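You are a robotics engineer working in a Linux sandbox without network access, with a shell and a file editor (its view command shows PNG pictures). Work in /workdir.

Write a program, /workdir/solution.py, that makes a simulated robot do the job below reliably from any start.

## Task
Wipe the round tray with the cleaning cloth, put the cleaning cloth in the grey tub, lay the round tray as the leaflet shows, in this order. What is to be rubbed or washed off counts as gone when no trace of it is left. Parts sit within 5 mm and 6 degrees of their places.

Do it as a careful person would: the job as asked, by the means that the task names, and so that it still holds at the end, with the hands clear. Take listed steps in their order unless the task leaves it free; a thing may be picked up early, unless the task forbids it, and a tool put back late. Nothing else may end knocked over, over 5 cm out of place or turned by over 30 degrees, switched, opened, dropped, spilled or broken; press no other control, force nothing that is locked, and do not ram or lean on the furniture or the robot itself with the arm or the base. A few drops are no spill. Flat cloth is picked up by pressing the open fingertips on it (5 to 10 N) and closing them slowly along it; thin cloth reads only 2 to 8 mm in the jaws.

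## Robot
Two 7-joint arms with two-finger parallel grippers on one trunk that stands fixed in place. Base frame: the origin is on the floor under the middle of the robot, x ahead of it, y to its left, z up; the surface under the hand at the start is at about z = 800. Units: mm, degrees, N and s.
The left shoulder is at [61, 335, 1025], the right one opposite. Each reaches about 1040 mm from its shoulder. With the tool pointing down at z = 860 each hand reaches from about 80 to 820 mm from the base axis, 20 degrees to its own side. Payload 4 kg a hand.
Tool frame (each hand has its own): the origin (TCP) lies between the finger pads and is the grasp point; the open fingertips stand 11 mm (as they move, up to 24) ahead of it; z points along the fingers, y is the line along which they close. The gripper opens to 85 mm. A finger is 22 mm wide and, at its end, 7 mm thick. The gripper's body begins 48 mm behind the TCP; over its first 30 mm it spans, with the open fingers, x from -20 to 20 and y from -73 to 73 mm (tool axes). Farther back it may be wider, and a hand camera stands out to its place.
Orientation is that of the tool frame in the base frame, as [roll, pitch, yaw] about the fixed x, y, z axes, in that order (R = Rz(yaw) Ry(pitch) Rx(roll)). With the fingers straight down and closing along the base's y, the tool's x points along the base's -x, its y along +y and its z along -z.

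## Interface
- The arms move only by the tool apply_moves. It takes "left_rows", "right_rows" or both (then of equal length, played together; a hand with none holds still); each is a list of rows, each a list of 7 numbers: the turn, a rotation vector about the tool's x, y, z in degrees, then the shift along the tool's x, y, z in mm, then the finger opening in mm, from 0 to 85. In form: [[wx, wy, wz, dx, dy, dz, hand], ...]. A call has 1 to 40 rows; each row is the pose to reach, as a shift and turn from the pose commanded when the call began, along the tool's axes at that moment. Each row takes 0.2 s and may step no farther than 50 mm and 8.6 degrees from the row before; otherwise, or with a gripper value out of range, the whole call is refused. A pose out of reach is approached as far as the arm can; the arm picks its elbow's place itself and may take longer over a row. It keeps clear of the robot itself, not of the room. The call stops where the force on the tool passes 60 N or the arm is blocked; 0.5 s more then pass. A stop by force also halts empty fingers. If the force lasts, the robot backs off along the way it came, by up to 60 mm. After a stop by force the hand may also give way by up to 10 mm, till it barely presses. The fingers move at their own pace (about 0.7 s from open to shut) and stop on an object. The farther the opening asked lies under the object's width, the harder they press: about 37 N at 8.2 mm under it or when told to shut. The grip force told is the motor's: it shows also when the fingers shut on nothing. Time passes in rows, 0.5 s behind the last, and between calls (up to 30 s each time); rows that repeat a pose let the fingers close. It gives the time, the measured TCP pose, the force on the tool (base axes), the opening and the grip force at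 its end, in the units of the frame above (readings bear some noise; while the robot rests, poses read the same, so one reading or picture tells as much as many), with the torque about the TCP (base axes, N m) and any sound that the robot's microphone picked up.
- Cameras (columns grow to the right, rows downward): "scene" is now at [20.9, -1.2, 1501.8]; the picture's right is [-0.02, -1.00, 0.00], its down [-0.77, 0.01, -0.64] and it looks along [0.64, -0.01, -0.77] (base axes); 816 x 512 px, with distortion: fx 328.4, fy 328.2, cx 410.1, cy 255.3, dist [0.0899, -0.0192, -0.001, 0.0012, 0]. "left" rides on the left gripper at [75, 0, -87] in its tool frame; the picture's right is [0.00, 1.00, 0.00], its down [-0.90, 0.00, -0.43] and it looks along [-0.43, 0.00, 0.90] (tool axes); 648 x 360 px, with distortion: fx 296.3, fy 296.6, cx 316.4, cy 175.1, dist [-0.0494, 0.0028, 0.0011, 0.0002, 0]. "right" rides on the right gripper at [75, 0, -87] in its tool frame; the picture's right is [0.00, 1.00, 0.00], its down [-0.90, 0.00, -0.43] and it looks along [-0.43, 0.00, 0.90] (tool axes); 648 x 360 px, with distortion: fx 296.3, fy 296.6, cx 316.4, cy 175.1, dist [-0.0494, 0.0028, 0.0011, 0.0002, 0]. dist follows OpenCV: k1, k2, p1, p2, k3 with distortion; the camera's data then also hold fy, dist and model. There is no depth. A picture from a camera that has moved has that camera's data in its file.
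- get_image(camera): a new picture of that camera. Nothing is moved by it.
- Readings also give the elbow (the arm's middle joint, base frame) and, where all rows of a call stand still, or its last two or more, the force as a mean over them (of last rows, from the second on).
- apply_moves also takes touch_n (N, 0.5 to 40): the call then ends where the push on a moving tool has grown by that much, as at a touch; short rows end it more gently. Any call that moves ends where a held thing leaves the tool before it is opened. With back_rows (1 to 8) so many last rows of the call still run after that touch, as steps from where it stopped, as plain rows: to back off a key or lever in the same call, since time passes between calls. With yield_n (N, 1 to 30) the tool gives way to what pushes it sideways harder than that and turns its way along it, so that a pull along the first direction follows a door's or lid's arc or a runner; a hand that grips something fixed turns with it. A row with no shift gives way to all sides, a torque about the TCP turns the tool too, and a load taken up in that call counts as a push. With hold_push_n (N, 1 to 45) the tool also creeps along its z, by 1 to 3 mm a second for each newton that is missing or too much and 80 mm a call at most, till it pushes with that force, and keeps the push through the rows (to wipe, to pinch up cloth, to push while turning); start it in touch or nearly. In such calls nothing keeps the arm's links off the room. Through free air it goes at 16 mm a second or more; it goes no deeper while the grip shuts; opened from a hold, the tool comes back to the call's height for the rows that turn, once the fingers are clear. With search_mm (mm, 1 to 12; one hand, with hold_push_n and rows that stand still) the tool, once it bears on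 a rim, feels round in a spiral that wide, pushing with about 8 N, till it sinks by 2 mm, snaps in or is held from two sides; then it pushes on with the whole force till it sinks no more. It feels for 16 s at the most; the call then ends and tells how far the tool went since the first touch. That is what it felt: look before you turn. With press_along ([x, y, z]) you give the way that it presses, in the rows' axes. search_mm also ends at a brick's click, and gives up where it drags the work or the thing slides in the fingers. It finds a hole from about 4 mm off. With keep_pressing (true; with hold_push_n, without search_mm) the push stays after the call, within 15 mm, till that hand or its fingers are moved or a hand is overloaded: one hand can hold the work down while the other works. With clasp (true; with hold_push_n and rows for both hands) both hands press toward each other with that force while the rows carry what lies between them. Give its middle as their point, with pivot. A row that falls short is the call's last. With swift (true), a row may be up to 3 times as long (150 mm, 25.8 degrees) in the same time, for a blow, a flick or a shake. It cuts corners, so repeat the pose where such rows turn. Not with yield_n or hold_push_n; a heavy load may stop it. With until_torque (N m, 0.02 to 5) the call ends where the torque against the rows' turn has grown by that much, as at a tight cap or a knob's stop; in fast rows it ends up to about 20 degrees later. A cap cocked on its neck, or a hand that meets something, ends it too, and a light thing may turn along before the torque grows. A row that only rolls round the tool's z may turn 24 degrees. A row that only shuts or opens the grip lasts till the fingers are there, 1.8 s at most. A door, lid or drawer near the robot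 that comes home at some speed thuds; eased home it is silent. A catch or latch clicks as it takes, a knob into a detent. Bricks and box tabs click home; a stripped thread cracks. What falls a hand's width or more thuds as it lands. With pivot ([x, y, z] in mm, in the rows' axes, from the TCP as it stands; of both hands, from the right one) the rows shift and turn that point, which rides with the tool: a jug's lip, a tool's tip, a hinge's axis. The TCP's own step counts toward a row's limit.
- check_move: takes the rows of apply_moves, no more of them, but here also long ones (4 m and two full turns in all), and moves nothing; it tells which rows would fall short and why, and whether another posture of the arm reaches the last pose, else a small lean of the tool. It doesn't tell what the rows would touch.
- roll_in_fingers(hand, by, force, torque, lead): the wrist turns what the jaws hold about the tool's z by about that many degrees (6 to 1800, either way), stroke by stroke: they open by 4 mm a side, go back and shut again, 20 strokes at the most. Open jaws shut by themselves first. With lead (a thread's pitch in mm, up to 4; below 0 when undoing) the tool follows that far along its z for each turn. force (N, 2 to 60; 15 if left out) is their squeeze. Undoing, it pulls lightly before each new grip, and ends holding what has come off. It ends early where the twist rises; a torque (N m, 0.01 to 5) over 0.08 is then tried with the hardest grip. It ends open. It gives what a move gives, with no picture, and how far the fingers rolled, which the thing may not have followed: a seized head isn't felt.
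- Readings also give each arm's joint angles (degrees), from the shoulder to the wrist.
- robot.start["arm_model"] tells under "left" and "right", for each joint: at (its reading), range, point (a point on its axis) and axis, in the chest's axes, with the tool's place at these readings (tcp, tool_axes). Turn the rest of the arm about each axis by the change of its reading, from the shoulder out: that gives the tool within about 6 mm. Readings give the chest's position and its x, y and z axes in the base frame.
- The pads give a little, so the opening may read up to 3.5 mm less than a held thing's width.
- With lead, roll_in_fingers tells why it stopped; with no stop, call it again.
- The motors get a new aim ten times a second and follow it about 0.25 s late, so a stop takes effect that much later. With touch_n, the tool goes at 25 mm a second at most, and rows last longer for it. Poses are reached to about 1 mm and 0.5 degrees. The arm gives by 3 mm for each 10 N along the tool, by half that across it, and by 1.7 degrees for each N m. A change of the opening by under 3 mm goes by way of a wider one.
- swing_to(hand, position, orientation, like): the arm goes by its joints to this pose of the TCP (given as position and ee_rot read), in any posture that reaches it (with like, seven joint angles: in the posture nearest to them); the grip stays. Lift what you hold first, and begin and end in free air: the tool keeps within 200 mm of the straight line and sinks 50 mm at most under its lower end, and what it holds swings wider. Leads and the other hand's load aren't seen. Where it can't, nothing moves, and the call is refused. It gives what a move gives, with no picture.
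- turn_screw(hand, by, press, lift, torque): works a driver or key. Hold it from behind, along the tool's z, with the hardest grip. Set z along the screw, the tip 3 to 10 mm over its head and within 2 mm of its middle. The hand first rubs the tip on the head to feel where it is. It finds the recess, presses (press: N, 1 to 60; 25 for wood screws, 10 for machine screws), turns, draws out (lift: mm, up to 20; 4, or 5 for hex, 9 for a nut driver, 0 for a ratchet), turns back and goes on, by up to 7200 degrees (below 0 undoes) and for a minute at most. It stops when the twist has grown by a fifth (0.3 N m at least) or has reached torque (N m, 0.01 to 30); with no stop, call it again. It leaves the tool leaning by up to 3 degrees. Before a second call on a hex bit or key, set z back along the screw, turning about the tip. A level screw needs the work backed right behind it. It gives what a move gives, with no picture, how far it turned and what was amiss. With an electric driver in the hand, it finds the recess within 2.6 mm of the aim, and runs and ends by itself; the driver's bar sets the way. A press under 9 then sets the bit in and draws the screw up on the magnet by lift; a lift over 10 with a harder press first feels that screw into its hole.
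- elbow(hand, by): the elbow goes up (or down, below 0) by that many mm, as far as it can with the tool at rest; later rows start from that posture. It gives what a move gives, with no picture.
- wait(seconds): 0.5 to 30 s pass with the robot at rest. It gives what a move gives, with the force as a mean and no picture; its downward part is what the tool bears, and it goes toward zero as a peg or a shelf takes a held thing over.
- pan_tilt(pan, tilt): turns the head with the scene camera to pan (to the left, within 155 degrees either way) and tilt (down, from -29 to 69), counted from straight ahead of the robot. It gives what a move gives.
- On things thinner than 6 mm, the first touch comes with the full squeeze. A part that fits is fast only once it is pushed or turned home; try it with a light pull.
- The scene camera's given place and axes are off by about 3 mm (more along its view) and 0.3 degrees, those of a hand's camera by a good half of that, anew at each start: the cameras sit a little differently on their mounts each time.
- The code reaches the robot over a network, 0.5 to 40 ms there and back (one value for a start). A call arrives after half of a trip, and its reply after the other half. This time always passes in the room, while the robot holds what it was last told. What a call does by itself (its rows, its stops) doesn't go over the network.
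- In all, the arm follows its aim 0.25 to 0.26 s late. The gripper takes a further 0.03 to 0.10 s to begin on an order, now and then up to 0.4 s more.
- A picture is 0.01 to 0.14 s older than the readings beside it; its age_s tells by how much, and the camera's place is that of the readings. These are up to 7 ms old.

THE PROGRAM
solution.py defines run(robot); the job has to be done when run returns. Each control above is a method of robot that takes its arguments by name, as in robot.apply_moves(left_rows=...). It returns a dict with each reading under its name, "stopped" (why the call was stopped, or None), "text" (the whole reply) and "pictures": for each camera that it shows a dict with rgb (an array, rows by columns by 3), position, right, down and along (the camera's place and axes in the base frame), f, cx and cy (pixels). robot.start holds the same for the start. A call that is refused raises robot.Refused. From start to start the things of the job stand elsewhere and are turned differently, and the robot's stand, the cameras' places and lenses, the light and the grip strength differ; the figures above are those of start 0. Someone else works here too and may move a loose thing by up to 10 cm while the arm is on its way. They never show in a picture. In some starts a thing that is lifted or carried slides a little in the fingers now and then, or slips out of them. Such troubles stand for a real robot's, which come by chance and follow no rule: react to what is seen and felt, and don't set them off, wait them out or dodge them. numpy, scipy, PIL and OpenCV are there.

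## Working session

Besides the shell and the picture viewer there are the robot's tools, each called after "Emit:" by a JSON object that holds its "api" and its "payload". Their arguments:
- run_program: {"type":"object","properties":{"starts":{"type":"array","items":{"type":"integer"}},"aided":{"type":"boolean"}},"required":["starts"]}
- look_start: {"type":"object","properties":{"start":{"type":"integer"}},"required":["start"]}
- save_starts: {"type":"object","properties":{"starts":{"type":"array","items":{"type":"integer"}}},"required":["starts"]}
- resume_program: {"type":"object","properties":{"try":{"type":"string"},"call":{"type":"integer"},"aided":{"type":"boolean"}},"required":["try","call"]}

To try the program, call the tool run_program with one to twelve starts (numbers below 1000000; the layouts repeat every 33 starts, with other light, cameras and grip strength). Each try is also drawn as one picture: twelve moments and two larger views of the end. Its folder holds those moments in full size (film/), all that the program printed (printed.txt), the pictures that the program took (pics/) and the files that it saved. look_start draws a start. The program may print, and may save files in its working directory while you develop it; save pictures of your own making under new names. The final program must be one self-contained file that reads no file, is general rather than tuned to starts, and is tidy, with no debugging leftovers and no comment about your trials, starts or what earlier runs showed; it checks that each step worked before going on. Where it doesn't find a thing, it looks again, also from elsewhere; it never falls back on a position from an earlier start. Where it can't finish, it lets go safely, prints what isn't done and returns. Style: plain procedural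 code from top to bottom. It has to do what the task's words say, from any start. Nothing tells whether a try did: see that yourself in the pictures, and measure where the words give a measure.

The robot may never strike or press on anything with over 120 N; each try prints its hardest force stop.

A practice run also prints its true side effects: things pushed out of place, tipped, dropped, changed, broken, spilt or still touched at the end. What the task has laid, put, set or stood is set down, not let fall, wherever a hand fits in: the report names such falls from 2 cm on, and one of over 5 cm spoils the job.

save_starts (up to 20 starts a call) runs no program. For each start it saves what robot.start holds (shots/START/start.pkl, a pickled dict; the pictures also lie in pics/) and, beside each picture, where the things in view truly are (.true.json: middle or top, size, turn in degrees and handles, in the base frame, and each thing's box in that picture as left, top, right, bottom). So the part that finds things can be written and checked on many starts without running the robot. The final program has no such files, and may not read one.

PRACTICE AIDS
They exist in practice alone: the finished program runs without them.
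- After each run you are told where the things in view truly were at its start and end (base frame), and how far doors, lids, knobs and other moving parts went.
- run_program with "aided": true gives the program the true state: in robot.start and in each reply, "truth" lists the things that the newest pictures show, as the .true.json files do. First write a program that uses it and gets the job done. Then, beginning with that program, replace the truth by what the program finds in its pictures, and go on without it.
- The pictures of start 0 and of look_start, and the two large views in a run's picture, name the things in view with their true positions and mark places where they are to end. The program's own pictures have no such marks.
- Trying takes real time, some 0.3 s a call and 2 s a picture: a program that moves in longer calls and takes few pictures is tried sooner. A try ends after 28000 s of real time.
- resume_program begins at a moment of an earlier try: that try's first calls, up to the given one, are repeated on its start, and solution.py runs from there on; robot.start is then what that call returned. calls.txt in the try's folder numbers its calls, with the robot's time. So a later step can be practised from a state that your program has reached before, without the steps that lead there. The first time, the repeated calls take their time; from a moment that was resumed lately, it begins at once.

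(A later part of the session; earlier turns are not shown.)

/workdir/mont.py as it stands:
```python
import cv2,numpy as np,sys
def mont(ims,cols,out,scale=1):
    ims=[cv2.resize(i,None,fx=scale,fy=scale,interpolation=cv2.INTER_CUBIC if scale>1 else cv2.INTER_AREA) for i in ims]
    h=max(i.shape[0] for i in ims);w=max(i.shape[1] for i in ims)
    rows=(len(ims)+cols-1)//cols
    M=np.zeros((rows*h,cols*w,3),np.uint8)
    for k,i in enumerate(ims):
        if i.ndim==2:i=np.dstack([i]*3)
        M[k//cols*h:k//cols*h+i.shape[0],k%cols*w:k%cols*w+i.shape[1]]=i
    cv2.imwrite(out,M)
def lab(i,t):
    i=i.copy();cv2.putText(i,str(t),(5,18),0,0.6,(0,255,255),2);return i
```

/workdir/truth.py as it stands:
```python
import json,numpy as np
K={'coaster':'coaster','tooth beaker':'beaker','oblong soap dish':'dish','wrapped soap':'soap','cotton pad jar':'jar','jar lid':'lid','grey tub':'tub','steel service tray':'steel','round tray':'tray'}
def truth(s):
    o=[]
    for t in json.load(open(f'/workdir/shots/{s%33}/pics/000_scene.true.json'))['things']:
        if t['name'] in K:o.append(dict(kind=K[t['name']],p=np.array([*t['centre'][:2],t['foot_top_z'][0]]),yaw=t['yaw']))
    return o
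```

```bash
cd /workdir && cat src/c_move.py src/d_plan.py
```

```text
# ---------------------------------------------------------------- moving
# A pose is (x, y, z, heading, tilt): the heading is the side the camera is on, the tilt swings the fingers to it.

def tool_axes(pose):
    return Rotation.from_euler("xyz", [180, -pose[4], pose[3]], degrees=True).as_matrix()


def at_height(pose, z):
    return np.r_[pose[:2], z, pose[3:]]


def raised(pose, by):
    return at_height(pose, pose[2] + by)


def bearing(hand, point):
    return np.degrees(np.arctan2(*(point[:2] - SHOULDER[hand][:2])[::-1]))


def in_reach(hand, pose):
    wrist = pose[:3] - 309.5 * tool_axes(pose)[:, 2]
    return 280 < np.linalg.norm(wrist - SHOULDER[hand]) < 712 and abs(pose[3] - bearing(hand, pose)) < 120


def note(job, reply):
    for hand in SHOULDER:
        if hand + "_position" in reply:
            arm = job[hand]
            axes = Rotation.from_euler("xyz", reply[hand + "_ee_rot"], degrees=True).as_matrix()
            heading = arm["pose"][3] + wrap(np.degrees(np.arctan2(axes[0, 1], -axes[1, 1])) - arm["pose"][3])
            arm.update(at=np.array(reply[hand + "_position"], float), axes=axes, width=reply[hand + "_width"])
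            arm["pose"] = np.r_[arm["at"], heading, np.degrees(np.arcsin(axes[2, 0]))]
    return reply.get("stopped")


def move(job, hand, stops, step=45.0, rest=0, **options):
    """Go through the stops along straight lines; gives the reason if the arm was stopped."""
    arm = job[hand]
    poses = [arm["pose"]]
    for stop in stops:
        way = stop - poses[-1]
        count = int(max(np.linalg.norm(way[:3]) / step, np.linalg.norm(way[3:]) / 7.5)) + 1
        poses += list(poses[-1] + np.outer(np.arange(1, count + 1) / count, way))
    poses = poses[1:] + poses[-1:] * rest
    for batch in np.array_split(poses, (len(poses) + 23) // 24):
        rows = [[*Rotation.from_matrix(arm["axes"].T @ tool_axes(pose)).as_rotvec(degrees=True),
                 *(pose[:3] - arm["at"]) @ arm["axes"], arm["opening"]] for pose in batch]
        arm["pose"][3] = batch[len(batch) // 2][3]
        stopped = note(job, job["robot"].apply_moves(**{hand + "_rows": np.array(rows).tolist()}, **options))
        if stopped:
            return stopped
        if np.linalg.norm(arm["at"] - batch[-1][:3]) > 25 and "hold_push_n" not in options:
            return "the arm fell short"
    return None


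def settle(job, hand, pose):
    """Take out what error is left after a move."""
    for _ in range(2):
        error = job[hand]["pose"] - pose
        if np.abs(error[:3]).max() < 1.1 and np.abs(error[3:]).max() < 0.7 or move(job, hand, [pose], touch_n=6):
            return


def set_opening(job, hand, *openings, **options):
    job[hand]["opening"] = float(openings[-1])
    rows = [[0.0] * 6 + [float(opening)] for opening in openings]
    return note(job, job["robot"].apply_moves(**{hand + "_rows": rows}, **options))


def travel(job, hand, pose, opening=85.0):
    """Take an empty hand to a pose, over the top of everything on the counter."""
    arm, other = job[hand], "left" if hand == "right" else "right"
    if np.linalg.norm(job[other]["at"] - PARK[other][:3]) > 150 and pose is not PARK[hand]:
        park(job, other)
    for _ in range(3):
        if arm["at"][2] < TRAVEL - 15:
            move(job, hand, [at_height(arm["pose"], TRAVEL)])
        arm["opening"] = float(opening)
        stops = [at_height(pose, TRAVEL), pose] if pose[2] < TRAVEL else [pose]
        stopped = move(job, hand, stops, rest=1)
        if not stopped and np.linalg.norm(arm["at"] - pose[:3]) < 8:
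            return
    raise RuntimeError(f"the {hand} hand did not get where it was sent ({stopped})")


def park(job, hand):
    if np.linalg.norm(job[hand]["pose"] - PARK[hand]) > 10:
        travel(job, hand, PARK[hand])


def snap(job, camera):
    picture = job["robot"].get_image(camera=camera)["pictures"][camera]
    if camera == "scene":
        return make_view(picture, shift=job["scene shift"])
    arm = job[camera]
    return make_view(picture, arm, arm["axes"] @ arm["camera shift"])


def viewpoint(hand, point, distance, turn=0.0):
    """A pose from which the hand's camera looks down on a point."""
    for tilt, back in ((20, 20), (10, 0), (0, -30), (30, 50), (40, 100), (0, -90), (50, 150)):
        pose = np.r_[point[:2], point[2] + distance, bearing(hand, point) + turn, tilt]
        pose[:3] -= tool_axes(pose) @ CAMERA + about_z(pose[3]) @ [back, 0, 0]
        pose[2] = max(pose[2], TRAVEL)
        if in_reach(hand, pose):
            return pose
    return None


def look_at(job, hand, point, distance=235.0, turn=0.0):
    pose = viewpoint(hand, point, distance, turn)
    if pose is None:
        raise RuntimeError(f"the {hand} hand cannot look at {np.round(point)}")
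    travel(job, hand, pose)
    return snap(job, hand)


# ---------------------------------------------------------------- planning

def hand_points(opening):
    """Points on the outside of the hand, in the tool frame."""
    cuts = finger_sections(opening)
    cuts = np.concatenate([np.linspace(a, b, n) for a, b, n in zip(cuts, cuts[1:], (2, 5, 2, 5))])
    points = [(sx * x, side * y, z) for x, y0, y1, z in cuts for y in np.linspace(y0, y1, 3)
              for sx in (-1, -0.33, 0.33, 1) for side in (-1, 1)]
    for x0, x1, y, z in ((-20, 20, 22, -48), (-55, -20, 15, -82), (62, 97, 14, -84), (-38, 38, 38, -100)):
        points += [(x, side * y, z) for x in np.linspace(x0, x1, 4) for side in (-1, 0, 1)]
    return np.array(points)


def clearance(things, points):
    """The least distance of the points from the things; trays and the tub are hollow."""
    least = 30.0
    for item in things:
        out = beside(item, points)
        over = points[:, 2] - item["foot"][2] - SHAPE[item["kind"]][3]
        if item["kind"] == "tray":
            over = over - np.minimum(out + 5, 0)
        if item["kind"] in FLOOR:
            out = np.maximum(out, -out - {"tray": 30, "steel": 5, "tub": 12}[item["kind"]])
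        least = min(least, np.maximum(out, over).min())
    return least


def others(job, part, place):
    """What stands in the way at a place: all but the part itself and what it rests on there."""
    return [job[kind] for kind in FLOOR] + [
        other for other in job["parts"] if other is not part and not (
            other["foot"][2] < place["foot"][2] - 2 and np.linalg.norm((other["foot"] - place["foot"])[:2]) < 20)]


def grip_pose(item, grip, heading, tilt):
    offset, _, width, contact, tips = grip
    pose = np.r_[item["foot"] + about_z(item["yaw"]) @ [*offset, contact], heading, tilt]
    lean = np.radians(tilt)
    pose[:3] += tool_axes(pose)[:, 2] * ((contact - tips - 11 * abs(np.sin(lean))) / np.cos(lean) - fingertip(width))
    return pose


def rate_poses(job, hand, part, place, grip, heading, tilt, gaps):
    """Merit, clearance, pose and opening for the hand that holds the part at a place."""
    pose = grip_pose(place, grip, heading, tilt)
    top = max(TRAVEL, pose[2] - place["foot"][2] + COUNTER + 115)
    if not (in_reach(hand, pose) and in_reach(hand, at_height(pose, top))):
        return []
    near = [item for item in others(job, part, place) if beside(item, pose[:3]) < 130]
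    rated = []
    for gap in gaps:
        opening = min(85.0, grip[2] + 2 * gap)
        clear = clearance(near, pose[:3] + hand_points(opening) @ tool_axes(pose).T)
        merit = min(clear, 7) + 2 * min(clear, 3) + 0.4 * min(clear, gap) + 0.03 * clear - ((heading - bearing(hand, pose)) / 80) ** 2
        rated.append((merit, clear, pose, opening))
    return rated


def best_pose(job, hand, part, place, grip, side, tilt, gaps, turns):
    """The best rated way to have the part in this grip at a place, or None."""
    rated = []
    for turn in turns:
        turned, ahead = dict(place, yaw=place["yaw"] + turn), bearing(hand, place["foot"])
        for heading in range(0, 360, 12) if side is None else [turned["yaw"] + grip[1] + side]:
            rated += rate_poses(job, hand, part, turned, grip, ahead + wrap(heading - ahead), tilt, gaps)
    return max((r for r in rated if r[1] > 1), key=lambda r: r[0], default=None)


def plan_transfer(job, hand, part, goal):
    """The best way for one hand to take a part to a goal, or None."""
    best, kind = None, part["kind"]
    for grip in GRIPS[kind]:
        pinch = grip[2] < 10
        for side, tilt in product([None] if is_round(kind) else [90, -90], (0, 6) if pinch else (0, 8, 15, 22, 30)):
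            put = best_pose(job, hand, part, goal, grip, side, tilt, (3,), (0, 180) if kind == "dish" else (0,))
            take = put and best_pose(job, hand, part, part, grip, side, tilt, (3, 5.5, 9), (0,))
            if take:
                merit = take[0] + put[0] - tilt / 12 - 10 * pinch
                if best is None or merit > best["merit"]:
                    best = {"merit": merit, "clear": min(take[1], put[1]), "hand": hand, "part": part, "goal": goal,
                            "grip": grip, "take": take[2], "wide": take[3], "put": put[2], "loose": put[3]}
    return best


def carry_height(job, plan):
    """The lowest height of the part's foot at which it and the hand pass over everything on the way."""
    part, take, put = plan["part"], plan["take"], plan["put"]
    things = [job[kind] for kind in FLOOR] + [item for item in job["parts"] if item is not part]
    reach = np.hypot(*SHAPE[part["kind"]][:2]) if not is_round(part["kind"]) else SHAPE[part["kind"]][0]
    drop = take[2] - part["foot"][2]
    ring = (outline("coaster", count=16)[1] * (reach + np.hypot(*plan["grip"][0])) - drop * UP)
    lowest = max(part["foot"][2], plan["goal"]["foot"][2]) + 25
    for height in np.arange(lowest, COUNTER + 110, 10):
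        poses = np.linspace(at_height(take, height + drop), at_height(put, height + drop), 30)
        points = [pose[:3] + np.r_[ring, hand_points(plan["grip"][2]) @ tool_axes(pose).T] for pose in poses]
        if clearance(things, np.concatenate(points)) > 14:
            return height
    return COUNTER + 115


def free_places(job, part):
    """The roomiest spots on the steel tray for setting a part down in between."""
    steel, size = job["steel"], SHAPE[part["kind"]][0]
    spots = plan_grid((0, 0), np.array(SHAPE["steel"][:2]) - size - 20, 8).reshape(-1, 3)
    spots = steel["foot"] + spots @ about_z(steel["yaw"]).T + FLOOR["steel"] * UP
    room = np.min([beside(item, spots) for item in job["parts"]] + [8 - 2 * beside(steel, spots) - size], axis=0) - size
    worth = np.minimum(room, 45) - np.linalg.norm(spots - SHOULDER["right"], axis=1) / 40
    places = []
    while len(places) < 5 and room[worth.argmax()] > 10 and worth.max() > -100:
        places.append(spots[worth.argmax()])
        worth[np.linalg.norm(spots - places[-1], axis=1) < 45] = -100
    yaws = [0] if is_round(part["kind"]) else LEAFLET_YAW + np.array([0, 45, -45, 90, -90])
    return [thing(part["kind"], spot, yaw) for spot in places for yaw in yaws]


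def plan_relay(job, part, goal):
    """The best way to set a part down where the right hand can take it on to its goal."""
    best = None
    for place in free_places(job, part):
        kept = dict(part)
        part.update(place)
        onward = plan_transfer(job, "right", part, goal)
        part.update(kept)
        for hand in ("right", "left") if onward else ():
            plan = plan_transfer(job, hand, part, place)
            if plan:
                plan.update(merit=plan["merit"] + onward["merit"], clear=min(plan["clear"], onward["clear"]))
                best = plan if best is None or plan["merit"] > best["merit"] else best
        if best and best["clear"] > 6:
            break
    return best


def plan_next(job, goals, spare):
    """Choose the next transfer: straight to a goal if it can be, else a relay, else clear a neighbour away."""
    pairs = [(part, goal) for goal in goals for part in spare if part["kind"] == goal["kind"]]
    best = None
    for relay in (False, True):
        for part, goal in pairs:
            plan = plan_relay(job, part, goal) if relay else plan_transfer(job, "right", part, goal)
            if plan and (best is None or plan["clear"] > best["clear"]):
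                best = plan
                if best["clear"] > 4:
                    return best
        if best and best["clear"] > 2:
            return best
    for part, goal in pairs:
        for other in sorted(spare, key=lambda item: beside(item, part["foot"])):
            if other is not part and min(beside(other, part["foot"]), beside(other, goal["foot"])) < 80:
                for place in free_places(job, other):
                    plan = plan_transfer(job, "right", other, place) or plan_transfer(job, "left", other, place)
                    if plan:
                        return plan
    return best
```

```bash
cd /workdir && cat src/e_find.py src/f_job.py src/z_dev.py
```

```text
# ---------------------------------------------------------------- finding things

def level(job, item):
    """The height at which a thing's foot rests at its place."""
    for goal in job["goals"]:
        if goal["kind"] == item["kind"] and np.linalg.norm((goal["foot"] - item["foot"])[:2]) < 12:
            return goal["foot"][2]
    floors = [FLOOR[kind] for kind in FLOOR if item["kind"] not in FLOOR and beside(job[kind], item["foot"]) < 0]
    return COUNTER + max(floors, default=0)


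def in_view(view, item):
    """The share of a thing's top edge that the picture can show."""
    u, v = project(view, item["foot"] + outline(item["kind"])[0] @ about_z(item["yaw"]).T + SHAPE[item["kind"]][3] * UP)
    return map_coordinates(view["free"], [v, u], order=1).mean()


def confirm(job, item, view, doubt=12.0):
    """Fit a known thing anew in a close view; false if it is not there."""
    rough = search(item["kind"], [view], item["foot"], (doubt, doubt), item["foot"][2])[0]
    if rough["score"] < (0.4 if item["kind"] == "tub" else 0.55):
        return False
    fine = refine(rough, [view], (1.5, 1.5, 2, 0, 0, 2))
    rise = level(job, fine) - fine["foot"][2]
    if abs(rise) < 5 or item["kind"] in FLOOR:
        ray = fine["foot"] + EDGES[item["kind"]][0][1] * UP - view["position"]
        fine["foot"] += ray * rise / ray[2]
    item.update(foot=fine["foot"], yaw=item["yaw"] + wrap(fine["yaw"] - item["yaw"], 180))
    return True


def read_print(soap, view):
    """Set the soap's yaw so that its print reads upright: the upper line of it is the bolder one."""
    grid = soap["foot"] + plan_grid((0, 0), (23, 14), 0.5) @ about_z(soap["yaw"]).T
    flat = from_above(view, mix(view, DARK), grid, SHAPE["soap"][3])
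    ink = (flat - cv2.morphologyEx(flat, cv2.MORPH_OPEN, np.ones((15, 15), np.uint8))).mean(axis=0)
    if ink[8:28].sum() > ink[29:49].sum():
        soap["yaw"] += 180


def look_at_tray(job):
    ahead = about_z(bearing("right", job["tray"]["foot"])) @ [30, 0, 0]
    return look_at(job, "right", job["tray"]["foot"] + ahead, 335)


def find_tray(job):
    """Find the round tray from the head, then closely from the right hand."""
    for pan in (None, -15, 15, 0):
        park(job, "right")
        if pan is not None:
            note(job, job["robot"].pan_tilt(pan=pan, tilt=48))
        for rough in search("tray", [snap(job, "scene")], (650, 0), (300, 550), COUNTER, 2):
            if rough["score"] > 0.5 and viewpoint("right", rough["foot"], 335) is not None:
                job["tray"] = dict(rough)
                if confirm(job, job["tray"], look_at_tray(job), 110):
                    job["scene shift"] = job["scene shift"] + np.clip(job["tray"]["foot"] - rough["foot"], -10, 10)
                    return
    raise RuntimeError("the round tray was not found")


def survey(job):
    """Find the steel tray, the tub and all parts not yet laid, with all three cameras."""
    middle = job["tray"]["foot"]
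    for shift in ((0, 0), (-40, -90), (40, 70)):
        park(job, "left")
        park(job, "right")
        views = [snap(job, "scene")]
        for hand, y in (("left", 540), ("right", middle[1] + 200 + shift[1])):
            travel(job, hand, np.array([middle[0] - 370 + shift[0], y, 1094, 0, 18]))
            views.append(snap(job, hand))
        if job["goals"]:
            views.append(look_at_tray(job))
        area = middle + [-150, 270, 0], (310, 500)
        for kind in ("steel", "tub"):
            rough = search(kind, views, middle + [-280, 170, 0], (150, 400), COUNTER)[0]
            job[kind] = refine(rough, views[2:3], (3, 3, 0, 0, 0, 1.5))
        parts, wanted = [part for part in job["parts"] if "goal" in part], list(PARTS)
        for part in parts:
            wanted.remove(part["kind"])
        for kind in dict.fromkeys(wanted):
            for rough in search(kind, views, *area, COUNTER + 2, 12):
                taken = parts + [item for item in job["ruled out"] if item["kind"] == kind]
                free = all(np.linalg.norm((item["foot"] - rough["foot"])[:2]) > 42 or item["kind"] == RESTS_ON.get(kind)
                           for item in taken)
                if free and kind in wanted and rough["score"] > (0.3 if kind == "beaker" else 0.45):
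                    rough["foot"][2] = level(job, rough)
                    parts.append(rough)
                    wanted.remove(kind)
        job["parts"] = parts
        if not wanted:
            return


def calibrate(job, hand):
    """See one round part from three sides to learn how the hand's camera sits on its mount."""
    turns = (-80, 0, 80)
    for part in sorted(job["parts"], key=lambda item: abs(np.linalg.norm(item["foot"] - SHOULDER[hand]) - 520)):
        if is_round(part["kind"]) and all(viewpoint(hand, part["foot"], 235, turn) is not None for turn in turns):
            rows, seen = [], []
            for turn in turns:
                view = look_at(job, hand, part["foot"], turn=turn)
                rough = search(part["kind"], [view], part["foot"], (15, 15), part["foot"][2])[0]
                seen += list(refine(rough, [view], (1.5, 1.5, 4, 0, 0, 0))["foot"] - part["foot"])
                rows += list(np.c_[np.eye(3)[:, :2], -job[hand]["axes"]])
            answer = np.linalg.lstsq(np.array(rows), np.array(seen), rcond=None)[0]
            if np.abs(np.array(rows) @ answer - seen).max() < 2.5 and np.abs(answer[2:]).max() < 9:
                job[hand]["camera shift"] = job[hand]["camera shift"] + answer[2:]
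                return


# ---------------------------------------------------------------- wiping

def find_cloth(job, view):
    """The middle of the cloth on the dark tray, or None."""
    grid = plan_grid(job["tray"]["foot"], (150, 150), 2)
    inside = beside(job["tray"], grid) < -8
    colour = from_above(view, view["log"], grid, COUNTER + 15)
    bright = colour.max(axis=2)
    cloth = (bright > np.percentile(bright[inside], 35) + 0.45) & inside
    cloth = cv2.morphologyEx(cloth.astype(np.uint8), cv2.MORPH_OPEN, np.ones((7, 7), np.uint8)) > 0
    if cloth.sum() < 400:
        return None
    return grid[cloth].mean(axis=0) + COUNTER * UP


def holds_cloth(job):
    return 1.5 < job["right"]["width"] < 45


def pinch_cloth(job, spot):
    """Press the open fingertips on the cloth and close them slowly along it."""
    pose = np.r_[spot[:2], COUNTER + 62, 0, 10]
    travel(job, "right", pose)
    move(job, "right", [at_height(pose, COUNTER + 12)], touch_n=4)
    for _ in range(6):
        if not set_opening(job, "right", *np.arange(job["right"]["width"] - 4.7, 0, -4.7), 0, 0, 0, 0, hold_push_n=8):
            break
    move(job, "right", [raised(job["right"]["pose"], 30)], step=15, rest=1)
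    return holds_cloth(job)


def rub(job, rings):
    """Rub the cloth round the tray's floor in rings; false if it leaves the fingers."""
    arm, middle = job["right"], job["tray"]["foot"][:2] - [3, 0]
    move(job, "right", [np.r_[middle + [rings[0], 0], COUNTER + 62, 0, 20]], step=25)
    move(job, "right", [at_height(arm["pose"], COUNTER + 26)], touch_n=3)
    for index, radius in enumerate(rings):
        if not holds_cloth(job):
            return False
        angles = np.linspace(0, 2 * np.pi, max(9, int(radius * 0.23)) + 1) * (-1) ** index
        stops = [np.r_[middle + radius * np.array([np.cos(a), np.sin(a)]), arm["at"][2], 0, 20] for a in angles]
        move(job, "right", stops, step=30, hold_push_n=6, press_along=(-UP @ arm["axes"]).tolist())
    return holds_cloth(job)


def count_specks(job, view):
    """Count the small bright points on the tray's floor."""
    grid = plan_grid(job["tray"]["foot"], (128, 128), 0.7)
    flat, free = (from_above(view, image, grid, COUNTER + FLOOR["tray"]) for image in (mix(view, CONTRAST), view["free"]))
    ring = np.zeros((11, 11), np.uint8)
    cv2.circle(ring, (5, 5), 5, 1)
    around = cv2.dilate(flat, ring)
    dark = around < np.median(flat[(free > 0.9) & (beside(job["tray"], grid) < -25)]) + 0.35
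    specks = (flat - around > 0.06) & dark & (free > 0.9) & (beside(job["tray"], grid) < -25)
    return cv2.connectedComponents(specks.astype(np.uint8))[0] - 1


def tray_is_clean(job):
    """Look at the tray past both sides of the cloth in the hand."""
    specks = 0
    for x, y in ((-10, 105), (-10, -105), (-90, -105), (-90, 105)):
        pose = np.r_[job["tray"]["foot"] + [x, y, 235], 0, 25]
        pose[:3] -= tool_axes(pose) @ CAMERA
        move(job, "right", [at_height(job["right"]["pose"], pose[2]), pose], rest=2)
        specks += count_specks(job, snap(job, "right"))
    return specks < 3


def wipe_tray(job):
    view = look_at_tray(job)
    confirm(job, job["tray"], view, 110)
    spot = find_cloth(job, view)
    pinch_cloth(job, spot)
    if job.get("wipe", True):
        rub(job, (25, 55, 80, 99, 92, 67, 40, 12))
        tray_is_clean(job)


def cloth_to_tub(job):
    arm, tub = job["right"], job["tub"]
    above = np.r_[tub["foot"][:2], COUNTER + 175, wrap(tub["yaw"] + 90, 180), 0]
    move(job, "right", [at_height(arm["pose"], above[2]), above], rest=2)
    confirm(job, tub, snap(job, "right"), 30)
    above[:2] = tub["foot"][:2]
    move(job, "right", [above, at_height(above, COUNTER + 55)], step=25)
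    move(job, "right", [at_height(above, COUNTER + 26)], touch_n=3)
    set_opening(job, "right", 30, 45, 60, 60)
    move(job, "right", [at_height(above, TRAVEL)], step=25)
    look_at(job, "right", tub["foot"], 280)


# ---------------------------------------------------------------- laying

def offset_from(item, goal):
    """Level distance and turn of a part from a place."""
    turn = 0 if is_round(item["kind"]) else abs(wrap(item["yaw"] - goal["yaw"], 180))
    return np.linalg.norm((item["foot"] - goal["foot"])[:2]), turn


def holds(job, hand):
    return job[hand]["width"] > job[hand]["opening"] + 1.5 and job[hand]["load"] is not None


def check_around(job, part, view):
    """Fit a part and its neighbours anew; false if the part is not there."""
    job["steel"] = refine(job["steel"], [view], (1.5, 1.5, 0, 0, 0, 0.4))
    if not confirm(job, part, view):
        job["ruled out"].append(part)
        return False
    if part["kind"] == "soap":
        read_print(part, view)
    for item in job["parts"]:
        if item is not part and "goal" not in item and beside(item, part["foot"]) < 100 and in_view(view, item) > 0.7:
            confirm(job, item, view)
    return True


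def pick_up(job, plan):
    """Grip the part of a plan; false if it has moved or is not in the fingers afterwards."""
    hand, part, grip = plan["hand"], plan["part"], plan["grip"]
    lift = SHAPE[part["kind"]][3] - grip[4] + 25
    travel(job, hand, raised(plan["take"], lift), plan["wide"])
    before = dict(part)
    if not confirm(job, part, snap(job, hand)) or max(offset_from(part, before)) > 5:
        return False
    turn = 0 if is_round(part["kind"]) else part["yaw"] - before["yaw"]
    plan["take"] = take = grip_pose(part, grip, plan["take"][3] + turn, plan["take"][4])
    move(job, hand, [raised(take, lift - 17)], touch_n=4)
    settle(job, hand, raised(take, lift - 17))
    move(job, hand, [take], touch_n=4)
    if job[hand]["at"][2] > take[2] + 3:
        return False
    settle(job, hand, take)
    set_opening(job, hand, *[max(grip[2] - 12, 0)] * 3)
    plan["take"] = job[hand]["pose"].copy()
    if not max(grip[2] - 4.5, 1.5) < job[hand]["width"] < grip[2] + 4:
        return False
    job[hand]["load"] = plan
    return True


def held_part(job, plan):
    """Where the part in the fingers is now, as the hand's camera sees it."""
    arm, part = job[plan["hand"]], plan["part"]
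    turn = arm["pose"][3] - plan["take"][3]
    expected = thing(part["kind"], arm["at"] + about_z(turn) @ (part["foot"] - plan["take"][:3]), part["yaw"] + turn)
    view = snap(job, plan["hand"])
    rough = search(part["kind"], [view], expected["foot"], (12, 12), expected["foot"][2])[0]
    job["expected"] = expected
    if rough["score"] < 0.4:
        return expected
    return refine(dict(rough, yaw=expected["yaw"]), [view], (1.5, 1.5, 2, 0, 0, 1))


def let_go(job, hand, opening):
    job[hand]["load"] = None
    set_opening(job, hand, *np.linspace(job[hand]["width"], opening, 3)[1:], opening)
    move(job, hand, [raised(job[hand]["pose"], 40)], step=15)


def set_down(job, plan):
    """Carry the held part to its goal and set it down; false if it was lost on the way."""
    hand, part, goal = plan["hand"], plan["part"], plan["goal"]
    arm = job[hand]
    carry = carry_height(job, plan) + plan["take"][2] - part["foot"][2]
    move(job, hand, [raised(plan["take"], 15)], step=8)
    if holds(job, hand):
        move(job, hand, [at_height(plan["take"], carry), at_height(plan["put"], carry), raised(plan["put"], 18)], step=30, rest=1)
    for attempt in range(3):
        if not holds(job, hand):
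            return False
        held = held_part(job, plan)
        turn = 0 if is_round(part["kind"]) else wrap(goal["yaw"] - held["yaw"], 180)
        put = np.r_[goal["foot"] + about_z(turn) @ (arm["at"] - held["foot"]), arm["pose"][3] + turn, arm["pose"][4]]
        settle(job, hand, raised(put, 12))
        move(job, hand, [raised(put, -9)], step=3, touch_n=3)
        error = arm["at"] - put[:3]
        if attempt == 2 or np.linalg.norm(error[:2]) < 1.8 and error[2] < 4:
            break
        move(job, hand, [raised(arm["pose"], 12)], rest=1)
    held_part(job, plan)
    part.update(foot=goal["foot"].copy(), yaw=goal["yaw"])
    let_go(job, hand, plan["loose"])
    return True


def transfer(job, plan):
    """Carry out one plan; false if things have to be looked for again."""
    hand, part = plan["hand"], plan["part"]
    if not job[hand]["camera shift"].any():
        calibrate(job, hand)
    if not check_around(job, part, look_at(job, hand, part["foot"])):
        return False
    plan = plan_transfer(job, hand, part, plan["goal"])
    if plan is None:
        return True
    if not (pick_up(job, plan) and set_down(job, plan)):
        let_go(job, hand, plan["wide"])
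        return False
    job["ruled out"] = []
    return confirm(job, part, look_at(job, hand, part["foot"]))


def lay_tray(job):
    confirm(job, job["tray"], look_at_tray(job), 110)
    for stage in LEAFLET:
        goals = [thing(kind, job["tray"]["foot"] + [x, y, z + FLOOR["tray"]], LEAFLET_YAW) for kind, x, y, z in stage]
        for goal, part in product(goals, job["parts"]):
            if part["kind"] == RESTS_ON.get(goal["kind"]) and offset_from(part, goal)[0] < 10:
                goal["foot"][:2] = part["foot"][:2]
        job["goals"] += goals
        for _ in range(3 * len(goals) + 2):
            plan = plan_next(job, goals, [part for part in job["parts"] if "goal" not in part]) if goals else None
            if plan is None:
                break
            if not transfer(job, plan):
                survey(job)
            elif any(plan["goal"] is goal for goal in goals) and max(offset_from(plan["part"], plan["goal"])) < 3.5:
                goals = [goal for goal in goals if goal is not plan["goal"]]
                plan["part"]["goal"] = plan["goal"]
    look_at_tray(job)


def run(robot):
    job = {"robot": robot, "scene shift": np.zeros(3), "parts": [], "goals": [], "ruled out": []}
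    for hand, heading in (("left", -180), ("right", 180)):
        job[hand] = {"pose": np.array([0.0, 0, 0, heading, 0]), "opening": 85.0, "camera shift": np.zeros(3), "load": None}
    note(job, robot.start)
    park(job, "left")
    find_tray(job)
    survey(job)
    calibrate(job, "right")
    wipe_tray(job)
    cloth_to_tub(job)
    lay_tray(job)
    park(job, "right")


# ================= development tail
import builtins, traceback, time as _t
_LOG = open("log.txt", "w")
np.set_printoptions(precision=1, suppress=True, linewidth=200)
_J = {}
def _s(x):
    if isinstance(x, dict) and "kind" in x:
        return f"<{x['kind']} {x['foot']} y{x['yaw']:.1f}" + (f" s{x['score']:.2f}" if 'score' in x else "") + (f" lean{x['lean'].as_rotvec(degrees=True)[:2]}" if 'lean' in x and x['lean'].magnitude() > .002 else "") + ">"
    if isinstance(x, dict) and "take" in x:
        return f"<plan {x['hand']} {_s(x['part'])}->{x['goal']['foot']} w{x['grip'][2]} take{x['take']} put{x['put']} c{x['clear']:.1f} wide{x['wide']}>"
    if isinstance(x, dict): return "."
    if isinstance(x, list): return "[" + " ".join(_s(i) for i in x[:3]) + "]"
    return str(x)
def _log(*a): builtins.print("%6.1f" % _J.get("t", 0), *a, file=_LOG, flush=True)
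def print(*a): _log("PRINT", *a); builtins.print(*a)
class _Proxy:
    def __init__(s, r): s.r = r; s.start = r.start; s.Refused = r.Refused; s.n = 0
    def __getattr__(s, name):
        def f(**k):
            r = getattr(s.r, name)(**k); s.n += 1; _J["t"] = r.get("time_s", _J.get("t", 0))
            if name == "get_image": _log(f"  #{s.n} pic", k["camera"]); _J["truth"] = r.get("truth")
            elif name == "apply_moves":
                h = "left" if "left_rows" in k else "right"
                _log(f"  #{s.n} {h[0]} n{len(k[h + '_rows'])}", *[f"{a}={v}" for a, v in k.items() if "rows" not in a and a != "press_along"], np.array(r[h + "_position"]), "w", r[h + "_width"], "f", np.array(r[h + "_ft_force"]), "q", np.array(r[h + "_joint angles"]).round().astype(int), (r["stopped"] or "").replace("the force on the tool changed by as much as was asked", "TOUCH").split("; the comm")[0], *[f"{a}:{v}" for a, v in r.items() if "sound" in a or "heard" in a])
            else: _log(f"  #{s.n}", name, r.get("stopped"))
            return r
        return f
_K = {'coaster':'coaster','tooth beaker':'beaker','oblong soap dish':'dish','wrapped soap':'soap','cotton pad jar':'jar','jar lid':'lid','grey tub':'tub','steel service tray':'steel','round tray':'tray'}
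def _tr(x):
    T = [t for t in _J.get("truth") or [] if x and _K.get(t["name"]) == x["kind"]]
    if not T: return ""
    t = min(T, key=lambda t: np.linalg.norm(np.array(t["centre"][:2]) - x["foot"][:2]))
    return f"{x['kind']} err {x['foot'] + UP * SHAPE[x['kind']][3] / 2 - t['centre']} tilt {t.get('tilt')}" + ("" if is_round(x["kind"]) else f" dyaw {wrap(x['yaw'] - t['yaw']):.1f}")
def _wrap(name):
    g = globals()[name]
    def f(*a, **k):
        r = g(*a, **k)
        if name == "held_part": _log("  EXP", _s(a[0].get("expected")), _tr(a[0].get("expected")), "FIT", _tr(r))
        if name == "confirm" and r: _log("  CONF", _tr(a[1]))
        _log(name, *[_s(x) for x in a if not (isinstance(x, dict) and "robot" in x)], "=>", _s(r))
        if name == "calibrate": _log("  shift", a[0][a[1]]["camera shift"])
        if name == "survey": _log("  SURVEY", *[_s(p) for p in a[0]["parts"] + [a[0]["steel"], a[0]["tub"]]])
        return r
    globals()[name] = f
for _n in _WRAP.split():
    if _n in globals(): _wrap(_n)
_run = run
def run(robot):
    try: _run(_Proxy(robot))
    except Exception: _log(traceback.format_exc()); builtins.print("CRASH")
```

```bash
cd /workdir && ls runs | tail -12; ls runs/014_start48; cut -c1-260 runs/014_start48/log.txt | grep -v '^ *[0-9.]* *#' | head -120
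```

```text
012_start17
012_start2
012_start24
013_start24
014_start33
014_start37
014_start38
014_start41
014_start42
014_start44
014_start48
014_start52
calls.txt
film
film.png
log.txt
pics
printed.txt
solution.py
  16.6   CONF tray err [-0.1  3.6  0. ] tilt 0
  16.6 confirm <tray [691.9 -41.4 800. ] y0.0 s0.80> . 110 => True
  25.6 survey => None
  25.6   SURVEY <lid [423.4 324.6 804. ] y0.0 s0.91> <soap [333.4 320.1 804. ] y-90.6 s0.83> <beaker [346.9 225.6 804. ] y0.0 s0.64> <beaker [426.4 239.1 804. ] y0.0 s0.64> <dish [331.9 416.1 804. ] y-87.6 s0.75> <jar [399.4 419.1 804. ] y0.0 s0.69> <coaster [
  47.8 calibrate right => None
  47.8   shift [-1.1  3.   0.1]
  52.0   CONF tray err [-0.2  0.9  0. ] tilt 0
  52.0 confirm <tray [691.8 -44.1 800. ] y0.0 s0.80> . 110 => True
  52.0 find_cloth . => [678.8 -45.5 800. ]
  97.8 count_specks . => 0
 100.1 count_specks . => 0
 101.7 count_specks . => 0
 104.0 count_specks . => 0
 106.4   CONF tub err [ 8.8 -1.   0.5] tilt 0 dyaw -0.5
 106.4 confirm <tub [410.8 -68.  800. ] y-102.5 s0.67> . 30 => True
 118.4   CONF tray err [-0.2  1.   0. ] tilt 0
 118.4 confirm <tray [691.8 -44.  800. ] y0.0 s0.80> . 110 => True
 118.4 plan_next [<jar [641.8 -99.  805. ] y-90.0> <dish [641.8  -4.  805. ] y-90.0> <coaster [741.8   2.  805. ] y-90.0>] [<lid [423.4 324.6 804. ] y0.0 s0.91> <soap [333.4 320.1 804. ] y-90.6 s0.83> <beaker [346.9 225.6 804. ] y0.0 s0.64>] => <plan right <ja
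 122.0   CONF jar err [-1.4  0.3  0. ] tilt 0
 122.0 confirm <jar [398.6 414.3 804. ] y0.0 s0.69> . => True
 122.0   CONF lid err [-1.3  1.9  0.5] tilt 0
 122.0 confirm <lid [423.7 321.9 804. ] y0.0 s0.91> . => True
 122.0   CONF soap err [-0.9  0.2  0. ] tilt 0 dyaw -0.2
 122.0 confirm <soap [332.1 317.2 804. ] y-89.2 s0.83> . => True
 122.0   CONF dish err [-1.2  0.4  0.4] tilt 0 dyaw 0.0
 122.0 confirm <dish [330.8 409.4 804. ] y-89.0 s0.75> . => True
 122.0   CONF coaster err [-1.2  0.6 -0.4] tilt 0
 122.0 confirm <coaster [517.8 381.6 800. ] y-0.0 s0.62> . => True
 124.8 confirm <jar [398.6 414.3 804. ] y0.0 s0.69> . => False
 124.8 pick_up <plan right <jar [398.6 414.3 804. ] y0.0 s0.69>->[641.8 -99.  805. ] w54 take[397.4 412.3 853.   60.   30. ] put[639.7 -99.9 854.   24.   30. ] c17.3 wide72> => False
 127.1 transfer <plan right <jar [398.6 414.3 804. ] y0.0 s0.69>->[641.8 -99.  805. ] w54 take[398.2 417.1 853.   60.   30. ] put[639.7 -99.9 854.   24.   30. ] c17.3 wide72> => False
 141.4 survey => None
 141.4   SURVEY <lid [424.8 325.  804. ] y0.0 s0.91> <soap [333.3 320.5 804. ] y-90.6 s0.82> <beaker [426.3 236.5 804. ] y0.0 s0.65> <beaker [345.3 223.  804. ] y0.0 s0.64> <dish [331.8 415.  804. ] y-87.6 s0.71> <jar [400.8 419.5 804. ] y0.0 s0.66> <coaster [
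 141.4 plan_next [<jar [641.8 -99.  805. ] y-90.0> <dish [641.8  -4.  805. ] y-90.0> <coaster [741.8   2.  805. ] y-90.0>] [<lid [424.8 325.  804. ] y0.0 s0.91> <soap [333.3 320.5 804. ] y-90.6 s0.82> <beaker [426.3 236.5 804. ] y0.0 s0.65>] => <plan right <ja
 162.4   CONF jar err [-1.1  0.2  0. ] tilt 0
 162.4 confirm <jar [398.9 414.2 804. ] y-0.0 s0.66> . => True
 162.4   CONF lid err [-1.2  2.   0.5] tilt 0
 162.4 confirm <lid [423.8 322.  804. ] y0.0 s0.91> . => True
 162.4   CONF soap err [-0.5  0.2  0. ] tilt 0 dyaw -0.3
 162.4 confirm <soap [332.5 317.2 804. ] y-89.3 s0.82> . => True
 162.4   CONF dish err [-0.9  0.2  0.4] tilt 0 dyaw 0.0
 162.4 confirm <dish [331.1 409.2 804. ] y-89.0 s0.71> . => True
 162.4   CONF coaster err [-1.3  0.5 -0.4] tilt 0
 162.4 confirm <coaster [517.7 381.5 800. ] y-0.0 s0.57> . => True
 165.1 confirm <jar [398.9 414.2 804. ] y-0.0 s0.66> . => False
 165.1 pick_up <plan right <jar [398.9 414.2 804. ] y-0.0 s0.66>->[641.8 -99.  805. ] w54 take[397.7 412.1 853.   60.   30. ] put[639.7 -99.9 854.   24.   30. ] c17.3 wide72> => False
 167.5 transfer <plan right <jar [398.9 414.2 804. ] y-0.0 s0.66>->[641.8 -99.  805. ] w54 take[399.6 417.5 853.   60.   30. ] put[639.7 -99.9 854.   24.   30. ] c17.3 wide72> => False
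 181.9 survey => None
 181.9   SURVEY <lid [424.8 325.  804. ] y0.0 s0.90> <soap [333.3 319.  804. ] y-90.6 s0.81> <beaker [426.3 236.5 804. ] y0.0 s0.65> <beaker [345.3 223.  804. ] y0.0 s0.62> <dish [331.8 415.  804. ] y-87.6 s0.69> <jar [399.3 416.5 804. ] y0.0 s0.68> <coaster [
 181.9 plan_next [<jar [641.8 -99.  805. ] y-90.0> <dish [641.8  -4.  805. ] y-90.0> <coaster [741.8   2.  805. ] y-90.0>] [<lid [424.8 325.  804. ] y0.0 s0.90> <soap [333.3 319.  804. ] y-90.6 s0.81> <beaker [426.3 236.5 804. ] y0.0 s0.65>] => <plan right <ja
 199.3   CONF jar err [-0.5  0.6  0. ] tilt 0
 199.3 confirm <jar [399.5 414.6 804. ] y-0.0 s0.68> . => True
 199.3   CONF lid err [-1.   1.9  0.5] tilt 0
 199.3 confirm <lid [424.  321.9 804. ] y-0.0 s0.90> . => True
 199.3   CONF soap err [-0.4  0.1  0. ] tilt 0 dyaw -0.5
 199.3 confirm <soap [332.6 317.1 804. ] y-89.5 s0.81> . => True
 199.3   CONF dish err [-0.7  0.3  0.4] tilt 0 dyaw -0.0
 199.3 confirm <dish [331.3 409.3 804. ] y-89.0 s0.69> . => True
 199.3   CONF coaster err [-0.8  0.6 -0.4] tilt 0
 199.3 confirm <coaster [518.2 381.6 800. ] y0.0 s0.56> . => True
 201.9 confirm <jar [399.5 414.6 804. ] y-0.0 s0.68> . => False
 201.9 pick_up <plan right <jar [399.5 414.6 804. ] y-0.0 s0.68>->[641.8 -99.  805. ] w54 take[398.4 412.5 853.   60.   30. ] put[639.7 -99.9 854.   24.   30. ] c17.3 wide72> => False
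 204.2 transfer <plan right <jar [399.5 414.6 804. ] y-0.0 s0.68>->[641.8 -99.  805. ] w54 take[398.1 414.5 853.   60.   30. ] put[639.7 -99.9 854.   24.   30. ] c17.3 wide72> => False
 218.4 survey => None
 218.4   SURVEY <lid [424.8 325.  804. ] y0.0 s0.91> <soap [333.3 320.5 804. ] y-90.6 s0.82> <beaker [426.3 236.5 804. ] y0.0 s0.65> <beaker [345.3 223.  804. ] y0.0 s0.63> <dish [331.8 415.  804. ] y-87.6 s0.72> <jar [400.8 418.  804. ] y0.0 s0.67> <coaster [
 218.4 plan_next [<jar [641.8 -99.  805. ] y-90.0> <dish [641.8  -4.  805. ] y-90.0> <coaster [741.8   2.  805. ] y-90.0>] [<lid [424.8 325.  804. ] y0.0 s0.91> <soap [333.3 320.5 804. ] y-90.6 s0.82> <beaker [426.3 236.5 804. ] y0.0 s0.65>] => <plan right <ja
 241.4   CONF jar err [-1.   0.8  0. ] tilt 0
 241.4 confirm <jar [399.  414.8 804. ] y0.0 s0.67> . => True
 241.4   CONF lid err [-1.1  2.3  0.5] tilt 0
 241.4 confirm <lid [423.9 322.3 804. ] y-0.0 s0.91> . => True
 241.4   CONF soap err [-0.6  0.4  0. ] tilt 0 dyaw -0.3
 241.4 confirm <soap [332.4 317.4 804. ] y-89.3 s0.82> . => True
 241.4   CONF dish err [-1.1  0.8  0.4] tilt 0 dyaw 0.0
 241.4 confirm <dish [330.9 409.8 804. ] y-89.0 s0.72> . => True
 241.4   CONF coaster err [-0.8  1.1 -0.4] tilt 0
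 241.4 confirm <coaster [518.2 382.1 800. ] y-0.0 s0.58> . => True
 244.0 confirm <jar [399.  414.8 804. ] y0.0 s0.67> . => False
 244.0 pick_up <plan right <jar [399.  414.8 804. ] y0.0 s0.67>->[641.8 -99.  805. ] w54 take[397.8 412.8 853.   60.   30. ] put[639.7 -99.9 854.   24.   30. ] c17.3 wide72> => False
 246.3 transfer <plan right <jar [399.  414.8 804. ] y0.0 s0.67>->[641.8 -99.  805. ] w54 take[399.6 416.  853.   60.   30. ] put[639.7 -99.9 854.   24.   30. ] c17.3 wide72> => False
 260.6 survey => None
 260.6   SURVEY <lid [424.8 325.  804. ] y0.0 s0.90> <soap [333.3 320.5 804. ] y-90.6 s0.82> <beaker [426.3 236.5 804. ] y0.0 s0.64> <beaker [345.3 223.  804. ] y0.0 s0.63> <dish [331.8 416.5 804. ] y-87.6 s0.70> <jar [400.8 418.  804. ] y0.0 s0.67> <coaster [
 260.6 plan_next [<jar [641.8 -99.  805. ] y-90.0> <dish [641.8  -4.  805. ] y-90.0> <coaster [741.8   2.  805. ] y-90.0>] [<lid [424.8 325.  804. ] y0.0 s0.90> <soap [333.3 320.5 804. ] y-90.6 s0.82> <beaker [426.3 236.5 804. ] y0.0 s0.64>] => <plan right <ja
 287.3   CONF jar err [-1.4  0.4  0. ] tilt 0
 287.3 confirm <jar [398.6 414.4 804. ] y0.0 s0.67> . => True
 287.3   CONF lid err [-1.3  2.3  0.5] tilt 0
 287.3 confirm <lid [423.7 322.3 804. ] y-0.0 s0.90> . => True
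 287.3   CONF soap err [-0.6  0.5  0. ] tilt 0 dyaw -0.4
 287.3 confirm <soap [332.4 317.5 804. ] y-89.4 s0.82> . => True
 287.3   CONF dish err [-1.1  0.5  0.4] tilt 0 dyaw 0.0
 287.3 confirm <dish [330.9 409.5 804. ] y-89.0 s0.70> . => True
 287.3   CONF coaster err [-1.4  0.8 -0.4] tilt 0
 287.3 confirm <coaster [517.6 381.8 800. ] y0.0 s0.57> . => True
 290.0 confirm <jar [398.6 414.4 804. ] y0.0 s0.67> . => False
 290.0 pick_up <plan right <jar [398.6 414.4 804. ] y0.0 s0.67>->[641.8 -99.  805. ] w54 take[397.5 412.4 853.   60.   30. ] put[639.7 -99.9 854.   24.   30. ] c17.3 wide72> => False
 292.4 transfer <plan right <jar [398.6 414.4 804. ] y0.0 s0.67>->[641.8 -99.  805. ] w54 take[399.6 416.  853.   60.   30. ] put[639.7 -99.9 854.   24.   30. ] c17.3 wide72> => False
 306.7 survey => None
 306.7   SURVEY <lid [424.8 325.  804. ] y0.0 s0.90> <soap [333.3 320.5 804. ] y-90.6 s0.82> <beaker [426.3 236.5 804. ] y0.0 s0.64> <beaker [345.3 223.  804. ] y0.0 s0.63> <dish [331.8 415.  804. ] y-87.6 s0.69> <jar [399.3 416.5 804. ] y0.0 s0.67> <coaster [
 306.7 plan_next [<jar [641.8 -99.  805. ] y-90.0> <dish [641.8  -4.  805. ] y-90.0> <coaster [741.8   2.  805. ] y-90.0>] [<lid [424.8 325.  804. ] y0.0 s0.90> <soap [333.3 320.5 804. ] y-90.6 s0.82> <beaker [426.3 236.5 804. ] y0.0 s0.64>] => <plan right <ja
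 328.5   CONF jar err [-0.8  0.8  0. ] tilt 0
 328.5 confirm <jar [399.2 414.8 804. ] y-0.0 s0.67> . => True
 328.5   CONF lid err [-1.4  2.   0.5] tilt 0
 328.5 confirm <lid [423.6 322.  804. ] y-0.0 s0.90> . => True
 328.5   CONF soap err [-0.9  0.2  0. ] tilt 0 dyaw -0.3
 328.5 confirm <soap [332.1 317.2 804. ] y-89.3 s0.82> . => True
 328.5   CONF dish err [-1.2  0.5  0.4] tilt 0 dyaw -0.0
 328.5 confirm <dish [330.8 409.5 804. ] y-89.0 s0.69> . => True
 328.5   CONF coaster err [-1.1  0.8 -0.4] tilt 0
 328.5 confirm <coaster [517.9 381.8 800. ] y0.0 s0.55> . => True
 331.0 confirm <jar [399.2 414.8 804. ] y-0.0 s0.67> . => False
 331.0 pick_up <plan right <jar [399.2 414.8 804. ] y-0.0 s0.67>->[641.8 -99.  805. ] w54 take[398.  412.8 853.   60.   30. ] put[639.7 -99.9 854.   24.   30. ] c17.3 wide72> => False
 333.3 transfer <plan right <jar [399.2 414.8 804. ] y-0.0 s0.67>->[641.8 -99.  805. ] w54 take[398.1 414.5 853.   60.   30. ] put[639.7 -99.9 854.   24.   30. ] c17.3 wide72> => False
 347.2 survey => None
 347.2   SURVEY <lid [424.8 325.  804. ] y0.0 s0.91> <soap [333.3 320.5 804. ] y-90.6 s0.82> <beaker [426.3 236.5 804. ] y0.0 s0.65> <beaker [345.3 223.  804. ] y0.0 s0.64> <dish [331.8 415.  804. ] y-87.6 s0.70> <jar [399.3 416.5 804. ] y0.0 s0.66> <coaster [
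 347.2 plan_next [<jar [641.8 -99.  805. ] y-90.0> <dish [641.8  -4.  805. ] y-90.0> <coaster [741.8   2.  805. ] y-90.0>] [<lid [424.8 325.  804. ] y0.0 s0.91> <soap [333.3 320.5 804. ] y-90.6 s0.82> <beaker [426.3 236.5 804. ] y0.0 s0.65>] => <plan right <ja
 368.1   CONF jar err [-0.8  1.2  0. ] tilt 0
 368.1 confirm <jar [399.2 415.2 804. ] y-0.0 s0.66> . => True
 368.1   CONF lid err [-0.9  2.   0.5] tilt 0
 368.1 confirm <lid [424.1 322.  804. ] y-0.0 s0.91> . => True
 368.1   CONF soap err [-0.6  0.2  0. ] tilt 0 dyaw -0.1
 368.1 confirm <soap [332.4 317.2 804. ] y-89.1 s0.82> . => True
```

```bash
cd /workdir && sed -n '/^ 118.4 plan_next/,/^ 141.4/p' runs/014_start48/log.txt | grep '#' | cut -c1-200 | head -12; cat sh.py off.py
```

```text
 122.0   #54 r n13 [376.6 363.5 939.9] w 84.9 f [-0.3  0.3  0.9] q [ 57  57 -28  41  26  65 -10] 
 122.0   #55 pic right
 124.8   #56 r n4 [398.  412.6 911.5] w 72.4 f [-0.3 -0.2 -1.3] q [ 59  60 -24  44  32  50 -21] 
 124.8   #57 pic right
 126.0   #58 r n3 [397.9 412.8 912.3] w 72.4 f [ 0.2 -0.2 -0.3] q [ 59  60 -24  44  32  50 -21] 
 127.1   #59 r n3 [398.2 413.4 951.2] w 72.4 f [ 0.2 -0.2 -0.8] q [ 60  59 -25  40  31  56 -19] 
 128.4   #60 l n4 [ 329.1  640.3 1120.6] w 85.1 f [-0.2 -0.7  0.1] q [-93   8 -37  88 -10  75  58] 
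 133.3   #61 r n21 [ 402.1 -449.8 1093.5] w 85.1 f [ 0.3 -0.7 -0.1] q [ -4  -6  20 106  -6  64  26] 
 133.3   #62 pic scene
 134.7   #63 l n4 [ 322.4  539.1 1093.7] w 85.1 f [-0.6  0.5  0.9] q [-97  -6 -39 105 -20  71  63] 
 134.7   #64 pic left
 138.6   #65 r n15 [ 324.2  157.1 1095.1] w 85.1 f [-0.7  0.2 -0.7] q [ 53  32 -34  61  35  89 -83] 
import sys,cv2,glob,os,re
from mont import *
def picmap(r):
    ns=[int(m) for m in re.findall(r'#(\d+) pic',open(f'runs/{r}/log.txt').read())]
    F=sorted(glob.glob(f'runs/{r}/pics/*.png'));return dict(zip(ns,F[len(F)-len(ns):]))
if __name__=='__main__':
  ims=[]
  for a in sys.argv[2:]:
    r,ns=a.split(':');r=r.replace('_','_start');M=picmap(r)
    for n in ns.split(','):
        f=M[int(n)] if n[0]!='-' else list(M.values())[int(n)];im=cv2.imread(f)
        if 'scene' in f: im=im[100:460,130:778] if not os.environ.get('C') else im[100:460,260:660]
        elif os.environ.get('C'):im=im[:,120:520]
        ims.append(lab(im,f'{r[9:]} #{n}'))
  mont(ims,int(sys.argv[1]),'v/m.png',float(os.environ.get('S',1)))
import glob,json,cv2,numpy as np,time,sys,os
from truth import truth
exec(open('src/a_head.py').read()+open('src/b_see.py').read())
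np.set_printoptions(precision=1,suppress=True,linewidth=170)
def ld(f,width=85):
    c=json.load(open(f.replace('.png','.json')));c['rgb']=cv2.imread(f)[:,:,::-1].copy()
    tool=None
    if 'scene' not in f:
        a=np.radians(25.45);M=np.array([[0,1,0],[-np.cos(a),0,-np.sin(a)],[-np.sin(a),0,np.cos(a)]])
        R=np.array([c['right'],c['down'],c['along']]).T@M
        tool=dict(at=np.array(c['position'])-R@CAMERA,axes=R,width=width)
    v=make_view(c,tool);v['rgb']=c['rgb'];v['tool']=tool;return v
def pics(run,cam):return sorted(glob.glob(f'{run}/pics/*{cam}.png'))
```

```bash
cd /workdir && python sh.py 2 014_48:55,57
```

```text
(no output)
```

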